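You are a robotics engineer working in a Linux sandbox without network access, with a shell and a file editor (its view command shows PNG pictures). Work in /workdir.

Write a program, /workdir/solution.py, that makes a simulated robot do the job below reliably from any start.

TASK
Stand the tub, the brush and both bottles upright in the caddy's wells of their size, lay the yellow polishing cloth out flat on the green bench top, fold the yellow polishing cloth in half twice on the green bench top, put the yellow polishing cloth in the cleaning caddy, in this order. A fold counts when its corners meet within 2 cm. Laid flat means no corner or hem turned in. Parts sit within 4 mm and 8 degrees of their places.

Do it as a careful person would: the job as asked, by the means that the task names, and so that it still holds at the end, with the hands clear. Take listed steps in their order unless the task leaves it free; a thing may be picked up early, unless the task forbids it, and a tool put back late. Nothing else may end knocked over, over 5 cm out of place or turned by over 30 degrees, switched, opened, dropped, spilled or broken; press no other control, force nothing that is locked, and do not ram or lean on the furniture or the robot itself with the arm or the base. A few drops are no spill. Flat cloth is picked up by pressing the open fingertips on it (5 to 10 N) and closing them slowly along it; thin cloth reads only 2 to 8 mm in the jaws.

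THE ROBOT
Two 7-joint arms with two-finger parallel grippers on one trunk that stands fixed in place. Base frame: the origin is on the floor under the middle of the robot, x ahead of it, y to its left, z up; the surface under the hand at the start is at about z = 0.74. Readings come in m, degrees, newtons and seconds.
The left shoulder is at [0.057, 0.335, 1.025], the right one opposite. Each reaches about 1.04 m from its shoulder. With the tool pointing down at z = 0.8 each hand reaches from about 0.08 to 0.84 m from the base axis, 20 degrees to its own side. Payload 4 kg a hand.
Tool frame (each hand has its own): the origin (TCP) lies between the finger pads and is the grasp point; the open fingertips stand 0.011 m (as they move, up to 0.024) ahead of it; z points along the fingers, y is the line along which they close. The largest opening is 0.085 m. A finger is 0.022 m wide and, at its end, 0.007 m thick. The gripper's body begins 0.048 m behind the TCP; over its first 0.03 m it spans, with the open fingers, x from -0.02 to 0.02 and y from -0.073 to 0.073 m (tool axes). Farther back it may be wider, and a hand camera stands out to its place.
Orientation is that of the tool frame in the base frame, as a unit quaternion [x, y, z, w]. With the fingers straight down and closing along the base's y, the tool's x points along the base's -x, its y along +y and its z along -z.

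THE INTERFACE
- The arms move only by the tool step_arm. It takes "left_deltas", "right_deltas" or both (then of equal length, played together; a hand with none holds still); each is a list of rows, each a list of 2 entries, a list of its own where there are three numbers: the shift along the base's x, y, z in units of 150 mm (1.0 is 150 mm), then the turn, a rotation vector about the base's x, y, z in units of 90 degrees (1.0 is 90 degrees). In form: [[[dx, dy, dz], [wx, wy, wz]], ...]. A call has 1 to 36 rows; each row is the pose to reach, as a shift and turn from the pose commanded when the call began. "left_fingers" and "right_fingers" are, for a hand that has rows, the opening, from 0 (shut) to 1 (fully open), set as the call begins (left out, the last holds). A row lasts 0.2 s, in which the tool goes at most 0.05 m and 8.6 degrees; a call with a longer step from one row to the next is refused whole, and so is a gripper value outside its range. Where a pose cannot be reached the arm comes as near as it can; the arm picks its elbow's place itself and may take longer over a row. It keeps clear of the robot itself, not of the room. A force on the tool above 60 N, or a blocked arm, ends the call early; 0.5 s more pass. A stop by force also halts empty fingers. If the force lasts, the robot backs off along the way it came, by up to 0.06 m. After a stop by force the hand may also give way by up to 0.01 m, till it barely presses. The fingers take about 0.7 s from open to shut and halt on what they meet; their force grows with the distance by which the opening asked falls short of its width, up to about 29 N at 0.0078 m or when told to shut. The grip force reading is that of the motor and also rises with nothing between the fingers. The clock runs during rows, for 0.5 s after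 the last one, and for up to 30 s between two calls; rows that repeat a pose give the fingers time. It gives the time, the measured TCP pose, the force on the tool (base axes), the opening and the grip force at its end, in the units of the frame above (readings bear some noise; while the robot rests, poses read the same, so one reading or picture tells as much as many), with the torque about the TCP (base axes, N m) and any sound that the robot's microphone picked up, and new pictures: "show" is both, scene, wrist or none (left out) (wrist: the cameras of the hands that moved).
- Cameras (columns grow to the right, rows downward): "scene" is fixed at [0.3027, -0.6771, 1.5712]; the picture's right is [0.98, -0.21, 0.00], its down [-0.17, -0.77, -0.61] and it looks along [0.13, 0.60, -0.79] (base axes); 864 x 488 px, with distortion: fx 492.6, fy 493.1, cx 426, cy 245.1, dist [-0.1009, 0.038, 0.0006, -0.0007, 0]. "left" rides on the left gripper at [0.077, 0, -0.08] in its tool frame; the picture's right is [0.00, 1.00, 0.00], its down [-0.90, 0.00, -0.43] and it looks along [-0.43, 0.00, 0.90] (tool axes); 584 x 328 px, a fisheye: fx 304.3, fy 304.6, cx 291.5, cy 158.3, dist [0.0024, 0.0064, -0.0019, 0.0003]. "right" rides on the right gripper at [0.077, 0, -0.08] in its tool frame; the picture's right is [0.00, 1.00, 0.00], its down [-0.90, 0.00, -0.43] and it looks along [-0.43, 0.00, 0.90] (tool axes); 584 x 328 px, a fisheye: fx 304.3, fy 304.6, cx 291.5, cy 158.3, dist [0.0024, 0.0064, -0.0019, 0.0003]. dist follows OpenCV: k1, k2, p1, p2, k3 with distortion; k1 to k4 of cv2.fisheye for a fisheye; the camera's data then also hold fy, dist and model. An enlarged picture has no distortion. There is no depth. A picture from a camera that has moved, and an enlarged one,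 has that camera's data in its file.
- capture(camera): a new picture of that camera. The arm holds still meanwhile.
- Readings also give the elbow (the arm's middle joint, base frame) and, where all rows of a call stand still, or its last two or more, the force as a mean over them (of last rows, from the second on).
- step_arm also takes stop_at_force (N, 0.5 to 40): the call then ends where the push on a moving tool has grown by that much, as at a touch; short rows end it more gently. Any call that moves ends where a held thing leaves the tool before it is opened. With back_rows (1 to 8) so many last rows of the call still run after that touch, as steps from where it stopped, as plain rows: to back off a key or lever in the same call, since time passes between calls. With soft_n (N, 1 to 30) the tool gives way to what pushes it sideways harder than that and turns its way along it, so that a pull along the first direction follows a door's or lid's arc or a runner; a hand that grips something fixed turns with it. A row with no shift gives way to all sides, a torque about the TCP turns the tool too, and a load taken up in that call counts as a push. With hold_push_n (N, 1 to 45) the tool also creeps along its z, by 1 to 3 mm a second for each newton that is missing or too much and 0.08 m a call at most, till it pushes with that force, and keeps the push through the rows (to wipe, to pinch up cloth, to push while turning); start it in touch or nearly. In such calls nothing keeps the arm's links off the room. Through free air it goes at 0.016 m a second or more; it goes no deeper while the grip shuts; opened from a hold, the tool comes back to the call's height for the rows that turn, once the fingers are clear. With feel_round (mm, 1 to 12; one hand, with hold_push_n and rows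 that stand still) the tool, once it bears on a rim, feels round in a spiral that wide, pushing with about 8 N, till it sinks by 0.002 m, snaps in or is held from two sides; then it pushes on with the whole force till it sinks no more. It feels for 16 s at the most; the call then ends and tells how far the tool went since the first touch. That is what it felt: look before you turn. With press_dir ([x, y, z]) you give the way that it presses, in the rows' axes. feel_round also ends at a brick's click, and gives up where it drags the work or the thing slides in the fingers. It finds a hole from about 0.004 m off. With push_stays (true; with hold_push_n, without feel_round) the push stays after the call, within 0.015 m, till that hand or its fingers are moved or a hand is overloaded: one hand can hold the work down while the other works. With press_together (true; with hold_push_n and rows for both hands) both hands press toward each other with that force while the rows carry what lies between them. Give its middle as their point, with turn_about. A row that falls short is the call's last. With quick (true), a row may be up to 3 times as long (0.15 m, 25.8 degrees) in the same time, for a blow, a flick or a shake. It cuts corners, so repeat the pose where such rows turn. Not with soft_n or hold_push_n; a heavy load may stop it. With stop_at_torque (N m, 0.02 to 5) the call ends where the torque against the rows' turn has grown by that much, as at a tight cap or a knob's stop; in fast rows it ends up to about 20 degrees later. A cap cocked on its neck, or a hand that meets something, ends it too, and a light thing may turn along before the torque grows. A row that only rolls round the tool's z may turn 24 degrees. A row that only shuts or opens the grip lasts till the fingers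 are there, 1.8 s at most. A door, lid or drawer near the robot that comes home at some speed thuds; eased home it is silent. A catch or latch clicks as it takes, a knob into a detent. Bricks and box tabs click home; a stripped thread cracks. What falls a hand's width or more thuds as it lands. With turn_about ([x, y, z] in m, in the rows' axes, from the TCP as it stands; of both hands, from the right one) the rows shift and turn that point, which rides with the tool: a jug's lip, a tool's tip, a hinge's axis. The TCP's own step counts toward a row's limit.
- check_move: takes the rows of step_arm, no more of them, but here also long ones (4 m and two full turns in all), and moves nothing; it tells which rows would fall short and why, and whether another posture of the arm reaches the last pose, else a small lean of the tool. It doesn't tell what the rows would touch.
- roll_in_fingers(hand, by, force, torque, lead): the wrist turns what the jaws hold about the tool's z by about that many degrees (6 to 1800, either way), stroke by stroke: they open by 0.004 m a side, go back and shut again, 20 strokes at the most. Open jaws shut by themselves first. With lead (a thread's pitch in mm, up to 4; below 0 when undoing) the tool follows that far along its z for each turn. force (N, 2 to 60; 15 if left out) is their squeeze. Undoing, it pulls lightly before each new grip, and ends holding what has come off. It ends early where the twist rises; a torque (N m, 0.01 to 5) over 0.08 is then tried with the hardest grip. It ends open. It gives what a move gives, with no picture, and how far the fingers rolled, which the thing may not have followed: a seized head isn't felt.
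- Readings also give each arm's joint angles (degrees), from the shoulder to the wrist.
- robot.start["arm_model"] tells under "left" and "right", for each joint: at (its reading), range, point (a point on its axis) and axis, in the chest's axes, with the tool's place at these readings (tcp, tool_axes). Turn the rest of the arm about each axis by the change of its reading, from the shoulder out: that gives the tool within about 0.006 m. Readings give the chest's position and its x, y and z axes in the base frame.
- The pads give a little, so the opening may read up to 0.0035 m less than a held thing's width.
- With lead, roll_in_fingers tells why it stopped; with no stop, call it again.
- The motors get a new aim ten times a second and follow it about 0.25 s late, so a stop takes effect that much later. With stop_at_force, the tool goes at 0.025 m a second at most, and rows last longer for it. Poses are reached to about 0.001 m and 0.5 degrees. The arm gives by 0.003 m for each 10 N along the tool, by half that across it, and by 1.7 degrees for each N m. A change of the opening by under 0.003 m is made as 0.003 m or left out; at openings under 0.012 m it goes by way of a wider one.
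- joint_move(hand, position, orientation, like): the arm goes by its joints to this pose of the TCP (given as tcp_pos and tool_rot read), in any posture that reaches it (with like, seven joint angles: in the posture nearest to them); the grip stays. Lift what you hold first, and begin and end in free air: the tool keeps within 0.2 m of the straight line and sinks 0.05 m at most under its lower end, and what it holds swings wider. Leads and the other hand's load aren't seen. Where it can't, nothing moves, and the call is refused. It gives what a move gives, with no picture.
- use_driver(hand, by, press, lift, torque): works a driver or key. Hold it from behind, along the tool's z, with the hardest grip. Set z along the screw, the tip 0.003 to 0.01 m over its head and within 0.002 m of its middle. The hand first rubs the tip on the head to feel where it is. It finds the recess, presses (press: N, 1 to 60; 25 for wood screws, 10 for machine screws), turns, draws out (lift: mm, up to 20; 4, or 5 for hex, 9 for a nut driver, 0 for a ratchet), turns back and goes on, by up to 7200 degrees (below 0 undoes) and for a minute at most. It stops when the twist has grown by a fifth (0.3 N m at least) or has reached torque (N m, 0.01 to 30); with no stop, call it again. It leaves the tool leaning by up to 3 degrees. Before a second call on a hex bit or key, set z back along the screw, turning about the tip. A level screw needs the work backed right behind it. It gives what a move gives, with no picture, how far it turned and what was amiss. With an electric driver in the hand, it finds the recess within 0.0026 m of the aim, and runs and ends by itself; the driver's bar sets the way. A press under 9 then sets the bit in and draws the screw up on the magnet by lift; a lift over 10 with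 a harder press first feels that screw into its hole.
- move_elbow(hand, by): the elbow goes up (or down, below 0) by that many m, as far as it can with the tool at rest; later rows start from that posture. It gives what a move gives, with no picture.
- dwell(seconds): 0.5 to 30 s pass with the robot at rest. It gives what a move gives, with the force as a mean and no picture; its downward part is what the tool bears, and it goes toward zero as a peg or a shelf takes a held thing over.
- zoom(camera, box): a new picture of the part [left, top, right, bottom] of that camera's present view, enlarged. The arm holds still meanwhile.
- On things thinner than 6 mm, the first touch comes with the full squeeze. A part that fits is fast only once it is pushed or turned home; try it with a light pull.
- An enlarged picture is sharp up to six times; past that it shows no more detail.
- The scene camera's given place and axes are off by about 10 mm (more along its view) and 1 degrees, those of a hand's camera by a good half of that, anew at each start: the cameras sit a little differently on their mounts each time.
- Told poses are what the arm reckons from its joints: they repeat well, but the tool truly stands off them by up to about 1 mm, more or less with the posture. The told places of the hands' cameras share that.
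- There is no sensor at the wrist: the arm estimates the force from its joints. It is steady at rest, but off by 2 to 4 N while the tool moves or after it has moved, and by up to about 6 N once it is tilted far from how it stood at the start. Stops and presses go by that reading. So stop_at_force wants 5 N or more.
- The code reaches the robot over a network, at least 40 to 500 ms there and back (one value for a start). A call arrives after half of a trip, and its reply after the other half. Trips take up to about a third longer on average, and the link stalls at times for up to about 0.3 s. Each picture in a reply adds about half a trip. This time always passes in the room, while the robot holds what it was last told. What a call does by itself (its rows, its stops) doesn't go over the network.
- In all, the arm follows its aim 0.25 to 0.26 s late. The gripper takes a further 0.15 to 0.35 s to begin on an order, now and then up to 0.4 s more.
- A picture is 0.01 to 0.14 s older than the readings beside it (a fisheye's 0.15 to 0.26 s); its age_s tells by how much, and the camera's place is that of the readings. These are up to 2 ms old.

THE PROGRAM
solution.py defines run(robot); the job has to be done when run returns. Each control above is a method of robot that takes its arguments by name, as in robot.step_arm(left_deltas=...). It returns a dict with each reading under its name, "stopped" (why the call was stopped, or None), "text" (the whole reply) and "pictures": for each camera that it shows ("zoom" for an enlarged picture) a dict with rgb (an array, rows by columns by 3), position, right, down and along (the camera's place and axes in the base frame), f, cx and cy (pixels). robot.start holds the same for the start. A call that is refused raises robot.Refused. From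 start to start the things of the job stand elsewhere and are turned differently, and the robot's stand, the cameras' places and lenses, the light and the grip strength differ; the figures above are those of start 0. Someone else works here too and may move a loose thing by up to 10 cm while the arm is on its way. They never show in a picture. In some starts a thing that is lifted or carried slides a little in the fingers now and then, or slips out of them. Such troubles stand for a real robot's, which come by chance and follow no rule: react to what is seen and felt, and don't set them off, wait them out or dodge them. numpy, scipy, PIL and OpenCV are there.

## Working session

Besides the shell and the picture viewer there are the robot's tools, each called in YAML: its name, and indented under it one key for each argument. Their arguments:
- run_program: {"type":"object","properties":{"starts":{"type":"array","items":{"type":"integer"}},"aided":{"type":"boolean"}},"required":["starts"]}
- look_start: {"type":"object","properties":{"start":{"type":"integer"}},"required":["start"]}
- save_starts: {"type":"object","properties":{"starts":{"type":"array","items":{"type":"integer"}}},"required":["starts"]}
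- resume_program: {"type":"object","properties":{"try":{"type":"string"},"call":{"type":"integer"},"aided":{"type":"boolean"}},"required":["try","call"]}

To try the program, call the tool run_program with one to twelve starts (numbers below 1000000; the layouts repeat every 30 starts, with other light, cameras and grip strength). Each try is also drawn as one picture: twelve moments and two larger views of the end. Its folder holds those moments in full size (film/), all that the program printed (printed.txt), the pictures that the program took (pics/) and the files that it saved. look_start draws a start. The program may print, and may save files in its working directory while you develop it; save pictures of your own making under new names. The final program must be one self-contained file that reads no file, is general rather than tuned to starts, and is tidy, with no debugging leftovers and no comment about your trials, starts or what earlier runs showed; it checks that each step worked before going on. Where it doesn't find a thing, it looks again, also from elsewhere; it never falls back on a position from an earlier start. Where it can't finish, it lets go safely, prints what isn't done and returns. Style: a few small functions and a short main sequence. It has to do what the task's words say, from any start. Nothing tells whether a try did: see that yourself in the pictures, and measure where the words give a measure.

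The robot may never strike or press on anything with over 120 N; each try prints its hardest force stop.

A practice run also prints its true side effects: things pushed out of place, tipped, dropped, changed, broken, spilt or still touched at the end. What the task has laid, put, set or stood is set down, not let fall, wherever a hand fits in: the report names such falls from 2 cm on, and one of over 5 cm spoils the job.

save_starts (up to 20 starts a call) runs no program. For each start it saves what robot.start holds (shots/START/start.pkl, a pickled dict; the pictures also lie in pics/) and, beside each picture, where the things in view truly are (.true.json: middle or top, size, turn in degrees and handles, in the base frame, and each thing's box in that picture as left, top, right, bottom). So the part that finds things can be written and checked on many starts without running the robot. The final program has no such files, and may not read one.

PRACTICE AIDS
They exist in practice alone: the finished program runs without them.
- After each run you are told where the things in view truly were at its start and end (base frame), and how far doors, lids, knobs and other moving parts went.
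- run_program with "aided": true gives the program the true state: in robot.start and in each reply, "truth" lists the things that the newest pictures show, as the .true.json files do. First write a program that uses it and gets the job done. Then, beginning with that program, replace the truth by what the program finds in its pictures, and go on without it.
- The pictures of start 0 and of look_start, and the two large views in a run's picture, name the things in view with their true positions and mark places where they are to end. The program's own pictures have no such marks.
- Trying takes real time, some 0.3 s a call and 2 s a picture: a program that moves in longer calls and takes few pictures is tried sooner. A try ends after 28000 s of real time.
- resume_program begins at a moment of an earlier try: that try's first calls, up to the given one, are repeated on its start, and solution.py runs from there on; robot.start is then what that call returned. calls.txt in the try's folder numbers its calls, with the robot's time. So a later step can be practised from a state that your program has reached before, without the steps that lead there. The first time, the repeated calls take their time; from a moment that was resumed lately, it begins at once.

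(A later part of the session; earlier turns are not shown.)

```bash
cd /workdir && cat src/b_pic.py src/d_items.py
```

```text
# ---------------------------------------------------------------- pictures

class Picture:
    """A hand camera's picture, colour-balanced on the bench, with its mount's error taken out."""

    def __init__(self, raw, mount=np.zeros(6), gap=OPEN):
        self.raw = raw
        told = np.array([raw["right"], raw["down"], raw["along"]]).T
        self.position = raw["position"] + told @ mount[:3]
        self.axes = told @ Rotation.from_rotvec(mount[3:]).as_matrix()
        self.matrix = np.array([[raw["f"], 0, raw["cx"]], [0, raw["fy"], raw["cy"]], [0, 0, 1]])
        self.dist = np.array(raw["dist"], float)
        self.gap = gap

    @cached_property
    def rgb(self):
        rgb = cv2.GaussianBlur(self.raw["rgb"], (0, 0), 0.7)
        hsv = cv2.cvtColor(rgb, cv2.COLOR_RGB2HSV)
        bench = cv2.inRange(hsv, (33, 30, 90), (68, 90, 255)) > 0
        gain = COLOURS["bench"] / np.median(rgb[bench], axis=0) if bench.sum() > 2000 else 1
        return (rgb * gain).astype(np.float32)

    @cached_property
    def labels(self):
        tints = np.diff(np.log(self.rgb + 8))[:, :, None] - np.diff(np.log(np.array(list(COLOURS.values())) + 8))
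        return norm(tints).argmin(axis=2)

    def mask(self, colour):
        """1 where that is the nearest of the known colours."""
        return (self.labels == list(COLOURS).index(colour)) * self.clear

    @cached_property
    def clear(self):
        """1 where the fingers hide nothing."""
        rows, columns = np.indices(self.rgb.shape[:2])
        beyond_pad = np.abs(columns - self.raw["cx"]) - 1200 * self.gap
        finger = (rows > 198) & (beyond_pad > -14) & (beyond_pad < 38 + 1.2 * np.maximum(rows - 228, 0))
        return np.float32(~finger & ((rows < 272) | (beyond_pad < -14)))

    @cached_property
    def over_bench(self):
        """1 within the bench top's outline."""
        bench = cv2.findNonZero(cv2.erode(self.mask("bench"), np.ones((9, 9))))
        inside = np.zeros_like(self.clear)
        if bench is not None:
            cv2.fillConvexPoly(inside, cv2.convexHull(bench), 1)
        return cv2.dilate(inside, np.ones((31, 31)))

    def pixel(self, points):
        q = (points - self.position) @ self.axes
        off = norm(q[..., :2]) + 1e-12
        angle = np.arctan2(off, q[..., 2])
        bent = angle * (1 + sum(k * angle ** (2 * n + 2) for n, k in enumerate(self.dist)))
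        return q[..., :2] * (bent / off)[..., None] * np.diag(self.matrix)[:2] + self.matrix[:2, 2]

    def ray(self, pixels):
        pixels = np.asarray(pixels, float)
        flat = cv2.fisheye.undistortPoints(pixels.reshape(-1, 1, 2), self.matrix, self.dist)[:, 0]
        return (np.c_[flat, np.ones(len(flat))] @ self.axes.T).reshape(*pixels.shape[:-1], 3)

    def on_level(self, pixels, z):
        ray = self.ray(pixels)
        return self.position[:2] + ray[..., :2] * (z - self.position[2]) / ray[..., 2:]

    def sample(self, image, xy, z):
        """The image's values at a 2-D array of points on the level z."""
        uv = self.pixel(np.dstack([xy, np.full(xy.shape[:2], z)])).astype(np.float32)
        return cv2.remap(image, uv[..., 0], uv[..., 1], cv2.INTER_LINEAR)


def grid(centre, half, step):
    """Points of a square patch: rows run along x, columns along y."""
    ticks = np.arange(-round(half / step), round(half / step) + 1) * step
    return np.dstack(np.meshgrid(ticks, ticks, indexing="ij")) + centre


def peak(scores):
    return np.unravel_index(np.argmax(scores), scores.shape)


class Caddy(NamedTuple):
    centre: np.ndarray
    turn: float                 # azimuth of the row of wells, which lies to the right

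    def place(self, along, left):
        return self.centre + along * unit(self.turn) + left * unit(self.turn + 90)

    def local(self, xy):
        return (xy - self.centre) @ np.transpose([unit(self.turn), unit(self.turn + 90)])

    def well(self, item):
        return self.place(item.well, -0.11)


def find_caddy(picture, facing=0):
    """The dark rectangle of the caddy's size, turned about that way, or None."""
    points = grid(np.array([0.5, 0.1]), 0.5, 0.004)
    dark = picture.sample(picture.mask("grey") * (picture.rgb[..., 1] < 140), points, RIM)
    bench = picture.sample(picture.mask("bench"), points, RIM)
    best = (0.7, None)
    for turn in np.arange(-90, 90, 2.0):
        local = np.abs(grid(0, 0.21, 0.004) @ np.array([unit(turn), unit(turn + 90)]).T)
        outside = (local - CADDY / 2).max(axis=2)
        body, border = np.float32(outside < 0), np.float32((outside > 0) & (outside < 0.02))
        scores = cv2.filter2D(dark - bench, -1, body / body.sum())
        scores += cv2.filter2D(bench - dark, -1, border / border.sum()) / 2
        if scores.max() > best[0]:
            best = (scores.max(), Caddy(points[peak(scores)], nearest(turn, facing)))
    return best[1]


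def find_well(picture, radius, near, reach):
    """Centre of the dark disc of this radius within reach of a point, and how clear it is."""
    shade = np.log(picture.rgb.mean(axis=2) + 10)
    spokes = np.array([unit(a) for a in range(0, 360, 10)])

    def at(image, centres, radii):
        points = centres[:, None, None] + spokes[:, None] * radii[:, None]
        return picture.sample(image, points.reshape(len(centres), -1, 2), RIM).reshape(points.shape[:3])

    centres = grid(near, reach, 0.001).reshape(-1, 2)
    ring = radius + np.array([-0.0012, 0.0015])
    step = np.diff(at(shade, centres, ring))[..., 0] * (at(picture.clear, centres, ring).min(axis=2) > 0.99)
    scores = np.clip(step, -0.15, 0.15).mean(axis=1) / 0.15
    centre = centres[np.argmax(scores)]

    radii = radius + np.arange(-0.003, 0.003, 0.0002)
    slope = np.diff(at(np.exp(shade), centre[None], radii)[0])
    edge = np.clip(slope - slope.max(axis=1, keepdims=True) / 2, 0, None) + 1e-9
    rim = centre + spokes * (edge @ (radii[1:] - 0.0001) / edge.sum(axis=1))[:, None]
    weight = np.clip(step[np.argmax(scores)] / 0.15, 0, 1)
    fit = least_squares(lambda p: weight * (norm(rim - p[:2]) - p[2]), [*centre, radius], loss="cauchy", f_scale=0.0004)
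    return fit.x[:2], scores.max()


def find_empty_caddy(picture):
    """The caddy, turned so that its four empty wells are where they belong, or None."""
    found = find_caddy(picture)
    for caddy in (found, found._replace(turn=found.turn + 180)) if found else ():
        if all(find_well(picture, item.radius + PLAY, caddy.well(item), 0.018)[1] > 0.6 for item in ITEMS):
            return caddy


def fit_mount(sightings):
    """The camera mount's error that agrees best with (picture, item, pixel) sightings of wells, and the misfit."""
    def misfit(p):
        wells = dict(zip(ITEMS, p[6:].reshape(-1, 2)))
        errors = [Picture(raw, p[:6]).pixel(np.r_[wells[item], RIM]) - pixel for raw, item, pixel in sightings]
        return np.r_[np.ravel(errors) / 0.3, p[:3] / 0.005, p[3:6] / 0.01]

    guess = {item: Picture(raw).on_level(pixel, RIM) for raw, item, pixel in sightings}
    fit = least_squares(misfit, np.r_[np.zeros(6), np.ravel([guess[item] for item in ITEMS])], loss="soft_l1", x_scale=0.01)
    return fit.x[:6], 0.3 * np.abs(fit.fun[:-6]).max()


def largest_blob(mask):
    count, labels, stats, _ = cv2.connectedComponentsWithStats(mask.astype(np.uint8))
    return labels == (1 + np.argmax(stats[1:, cv2.CC_STAT_AREA]) if count > 1 else -1)


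def silhouette(picture, item, foot, axis=(0, 0, 1), sunk=0):
    """Mask of the item's coloured part, were its foot there, its axis that way and so much of it hidden."""
    turn = Rotation.align_vectors([axis], [(0, 0, 1)])[0]
    rims = [(*(item.radius * unit(a)), z) for a in range(0, 360, 20) for z in (sunk, item.body)]
    hull = cv2.convexHull(np.int32(picture.pixel(foot + turn.apply(rims)) * 16))
    return cv2.fillConvexPoly(np.zeros(picture.clear.shape, np.uint8), hull, 1, shift=4) > 0


def item_mask(picture, item):
    mask = picture.mask(item.name) * picture.over_bench
    cloth = largest_blob(picture.mask("cloth"))
    if cloth.sum() > 300:
        mask *= cv2.morphologyEx(np.uint8(cloth), cv2.MORPH_CLOSE, np.ones((15, 15))) == 0
    return largest_blob(cv2.morphologyEx(mask, cv2.MORPH_OPEN, np.ones((3, 3))))


def spot_item(picture, item):
    """Rough place of the item, or None."""
    rows, columns = np.nonzero(item_mask(picture, item))
    if len(rows) > 25:
        xy = picture.on_level([columns.mean(), rows.mean()], FLOOR + item.body / 2)
        expected = (2 * item.radius * picture.raw["f"] / norm(picture.position - np.r_[xy, FLOOR])) ** 2
        return xy if len(rows) > 0.25 * expected else None


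def sight_item(picture, item, near, low=FLOOR + 0.008):
    """The vertical plane through the camera and a standing item's axis, as (normal, offset)."""
    normal = across(direction(near - picture.position[:2]))
    offsets = np.arange(-0.04, 0.04, 0.0001)
    line = (near + offsets[:, None] * normal)[None]
    profile = np.mean([picture.sample(picture.rgb, line, z)[0] for z in low + np.arange(0, 0.025, 0.002)], axis=0)
    chroma = np.log(profile + 20)
    chroma -= 0.7 * chroma.mean(axis=1, keepdims=True)
    edge = norm(np.gradient(cv2.GaussianBlur(chroma, (1, 0), 0, sigmaY=5), axis=0))
    half = round(item.radius / 0.0001)
    pairs = np.sqrt(edge[:-2 * half] * edge[2 * half:]) * (np.abs(offsets[half:-half]) < 0.008)
    middle = np.argmax(pairs) + half
    flanks = [at - 10 + np.argmax(edge[at - 10:at + 11]) for at in (middle - half, middle + half)]
    return normal, normal @ near + offsets[flanks].mean()


def overlap(picture, item, foot, axis=(0, 0, 1)):
    seen, model = item_mask(picture, item), silhouette(picture, item, foot, axis)
    return (seen & model).sum() / max((seen | model).sum(), 1)


def stands_in_well(picture, item, caddy):
    expected = silhouette(picture, item, np.r_[caddy.well(item), FLOOR], sunk=RIM - FLOOR)
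    print("RESULT   in well", item.name, "%.2f" % (picture.mask(item.name)[expected].sum() / expected.sum()))  # DEV
    return picture.mask(item.name)[expected].sum() > 0.1 * expected.sum()


def measure_slide(picture, item, foot):
    """How far below that place the foot of the held item is, from the end that shows beyond the fingertips."""
    votes = 2 * picture.mask(item.name)[:195] - 1
    return max(np.arange(-0.004, 0.045, 0.001), key=lambda slide: votes[silhouette(picture, item, foot - [0, 0, slide])[:195]].sum())


# ---------------------------------------------------------------- the caddy and its items

GRASP_Z = RIM + 0.007           # fingertips just over the caddy's top when the item is seated
HOVER = 0.115                   # lift that clears the tallest item


def search(rig, hand, around, find, what, distance=0.52, pitch=17.5, gap=OPEN):
    """What `find` makes of the first picture in which it finds anything, trying several viewpoints."""
    rig.park(OTHER[hand])
    for shift, heading in (((0, 0), 0), ((0.1, 0), 0), ((0, -0.1), -60), ((0, 0.1), 60), ((-0.08, 0), 0), ((0.15, 0), -90)):
        found = find(rig.look(hand, viewpoint(hand, np.add(around, shift), distance, heading, pitch), gap=gap, wait=3))
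        if found is not None:
            return found
    raise Trouble(f"the {what} was not found")


def locate_caddy(rig):
    rig.caddy = search(rig, "left", rig.caddy.centre, lambda picture: find_caddy(picture, rig.caddy.turn), "caddy", gap=None)


def calibrate(rig, hand):
    """Find the hand camera's true place on its mount by seeing the empty wells from all sides."""
    for _ in range(3):
        rig.caddy = search(rig, hand, rig.caddy.centre if rig.caddy else (0.5, 0.13), find_empty_caddy, "caddy")
        sightings = []
        for distance, heading, pitch in ((0.45, 0, 17.5), (0.26, 90, 0), (0.3, 0, 17.5), (0.26, -90, 0)):
            picture = rig.look(hand, viewpoint(hand, rig.caddy.place(0, -0.11), distance, heading, pitch))
            found = {item: find_well(picture, item.radius + PLAY, rig.caddy.well(item), 0.02) for item in ITEMS}
            sightings += [(picture.raw, item, picture.pixel(np.r_[xy, RIM])) for item, (xy, score) in found.items() if score > 0.75]
        mount, misfit = fit_mount(sightings) if len(sightings) >= 14 else (None, np.inf)
        print("RESULT mount", hand, len(sightings), mount is not None and mount * [1000, 1000, 1000, 57.3, 57.3, 57.3], misfit)  # DEV
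        if misfit < 1.5:
            rig.mount[hand] = mount
            return
    raise Trouble(f"the {hand} camera could not be calibrated")


def locate_item(rig, item, heading):
    """The exact place where the item stands, from two pictures of it."""
    near = search(rig, "left", rig.caddy.centre - [0.16, 0], lambda picture: spot_item(picture, item), item.name, 0.42, -8)
    pictures, planes = [], []
    for side in (-heading, heading):
        pictures.append(rig.look("left", reachable("left", pose(near + 0.045 * unit(side), GRASP_Z + HOVER, side), True)))
        near = spot_item(pictures[-1], item)
        if near is None:
            raise Trouble(f"the {item.name} was no longer there")
        normal = across(direction(near - pictures[-1].position[:2]))
        planes.append((normal, normal @ near))
    near = np.linalg.solve(*zip(*planes))
    for _ in range(2):
        near = np.linalg.solve(*zip(*(sight_item(picture, item, near) for picture in pictures)))
    print("RESULT", item.name, near, "overlap", np.array([overlap(picture, item, np.r_[near, FLOOR]) for picture in pictures]))  # DEV
    if min(overlap(picture, item, np.r_[near, FLOOR]) for picture in pictures) < 0.3:
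        raise Trouble(f"the {item.name} was not seen standing")
    return near


def holds(rig, item):
    return abs(rig.gap("left") - 2 * item.radius) < 0.005


def grasp_item(rig, item, q):
    """Take the item that stands at that pose and lift it. Returns its foot's place relative to the fingertips."""
    rig.move({"left": [q + HOVER * UP, q + 0.07 * UP]}, gap=2 * item.radius + 0.016)
    if rig.move({"left": q}, step=0.015, stop_at_force=12):
        raise Trouble(f"the way down to the {item.name} was blocked")
    rig.move({"left": q})
    rig.shift(["left"], gap=2 * item.radius - 0.008)
    if not holds(rig, item):
        raise Trouble(f"the {item.name} was missed")
    held = rig.pose["left"].copy()
    rig.shift(["left"], [0, 0, HOVER], step=0.025)
    return np.r_[np.dot(q[:2] - held[:2], unit(held[3])) * unit(held[3]), FLOOR - held[2]]


def sight_well(rig, item, foot):
    """Hover with the item by its well. Returns the pose that seats it, allowing for a slide in the fingers."""
    q = rig.pose["left"].copy()
    for _ in range(3):
        q[:2] = rig.caddy.well(item) - foot[:2] - 0.015 * unit(q[3])
        picture = rig.look("left", q, step=0.03)
        well, score = find_well(picture, item.radius + PLAY, rig.caddy.well(item), 0.018)
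        slide = measure_slide(picture, item, rig.pose["left"][:3] + foot)
        print("RESULT   well", well - rig.caddy.well(item), score, "slide", slide)  # DEV
        if score > 0.8:
            return np.r_[well - foot[:2], FLOOR - foot[2] + slide, q[3:]]
        locate_caddy(rig)
    raise Trouble(f"the well for the {item.name} was not found")


def release_item(rig, item):
    rig.shift(["left"], gap=2 * item.radius + 0.012, wait=1)
    rig.rise(["left"], GRASP_Z + HOVER)


def insert_item(rig, item, foot):
    """Lower the held item into its well, and let go once it is down on the well's floor."""
    for attempt in range(3):
        seated = sight_well(rig, item, foot)
        rig.move({"left": [seated + 0.09 * UP, seated + 0.04 * UP]}, step=0.025)
        rig.move({"left": seated - 0.008 * UP}, step=0.005, stop_at_force=6)
        if attempt and rig.pose["left"][2] > seated[2] + 0.013:
            rig.shift(["left"], hold_push_n=10, feel_round=4, wait=2)
            rig.move({"left": np.r_[rig.pose["left"][:2], seated[2] - 0.008, seated[3:]]}, step=0.004, stop_at_force=8)
        print("RESULT   seated", (rig.pose["left"] - seated)[:3] * 1000, rig.gap("left"))  # DEV
        if rig.pose["left"][2] < seated[2] + 0.013:
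            return release_item(rig, item)
        rig.rise(["left"], seated[2] + HOVER)
    raise Trouble(f"the {item.name} did not go into its well")


def stow_item(rig, item, heading):
    """Move the item to its well; where that fails, stand it back where it was."""
    q = reachable("left", pose(locate_item(rig, item, heading), GRASP_Z, heading), True)
    try:
        insert_item(rig, item, grasp_item(rig, item, q))
    except Trouble:
        if holds(rig, item):
            rig.rise(["left"])
            rig.move({"left": [pose(q[:2], 0.93, *q[3:]), q + 0.06 * UP]})
            rig.move({"left": q - 0.012 * UP}, step=0.005, stop_at_force=6)
        release_item(rig, item)
        raise


def stow_items(rig):
    """Stow the items, with the jaws aslant to their row, until all are seen to stand in their wells."""
    missing = ITEMS
    for heading in (-45, -45, 45, -45):
        for item in missing:
            try:
                stow_item(rig, item, heading)
            except Trouble as trouble:
                print("Trying again:", trouble)
        locate_caddy(rig)
        picture = rig.look("left", viewpoint("left", rig.caddy.place(0, -0.11), 0.34, 90, -15), gap=OPEN)
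        missing = [item for item in ITEMS if not stands_in_well(picture, item, rig.caddy)]
        if not missing:
            return
    raise Trouble("not in its well: " + ", ".join(item.name for item in missing))
```

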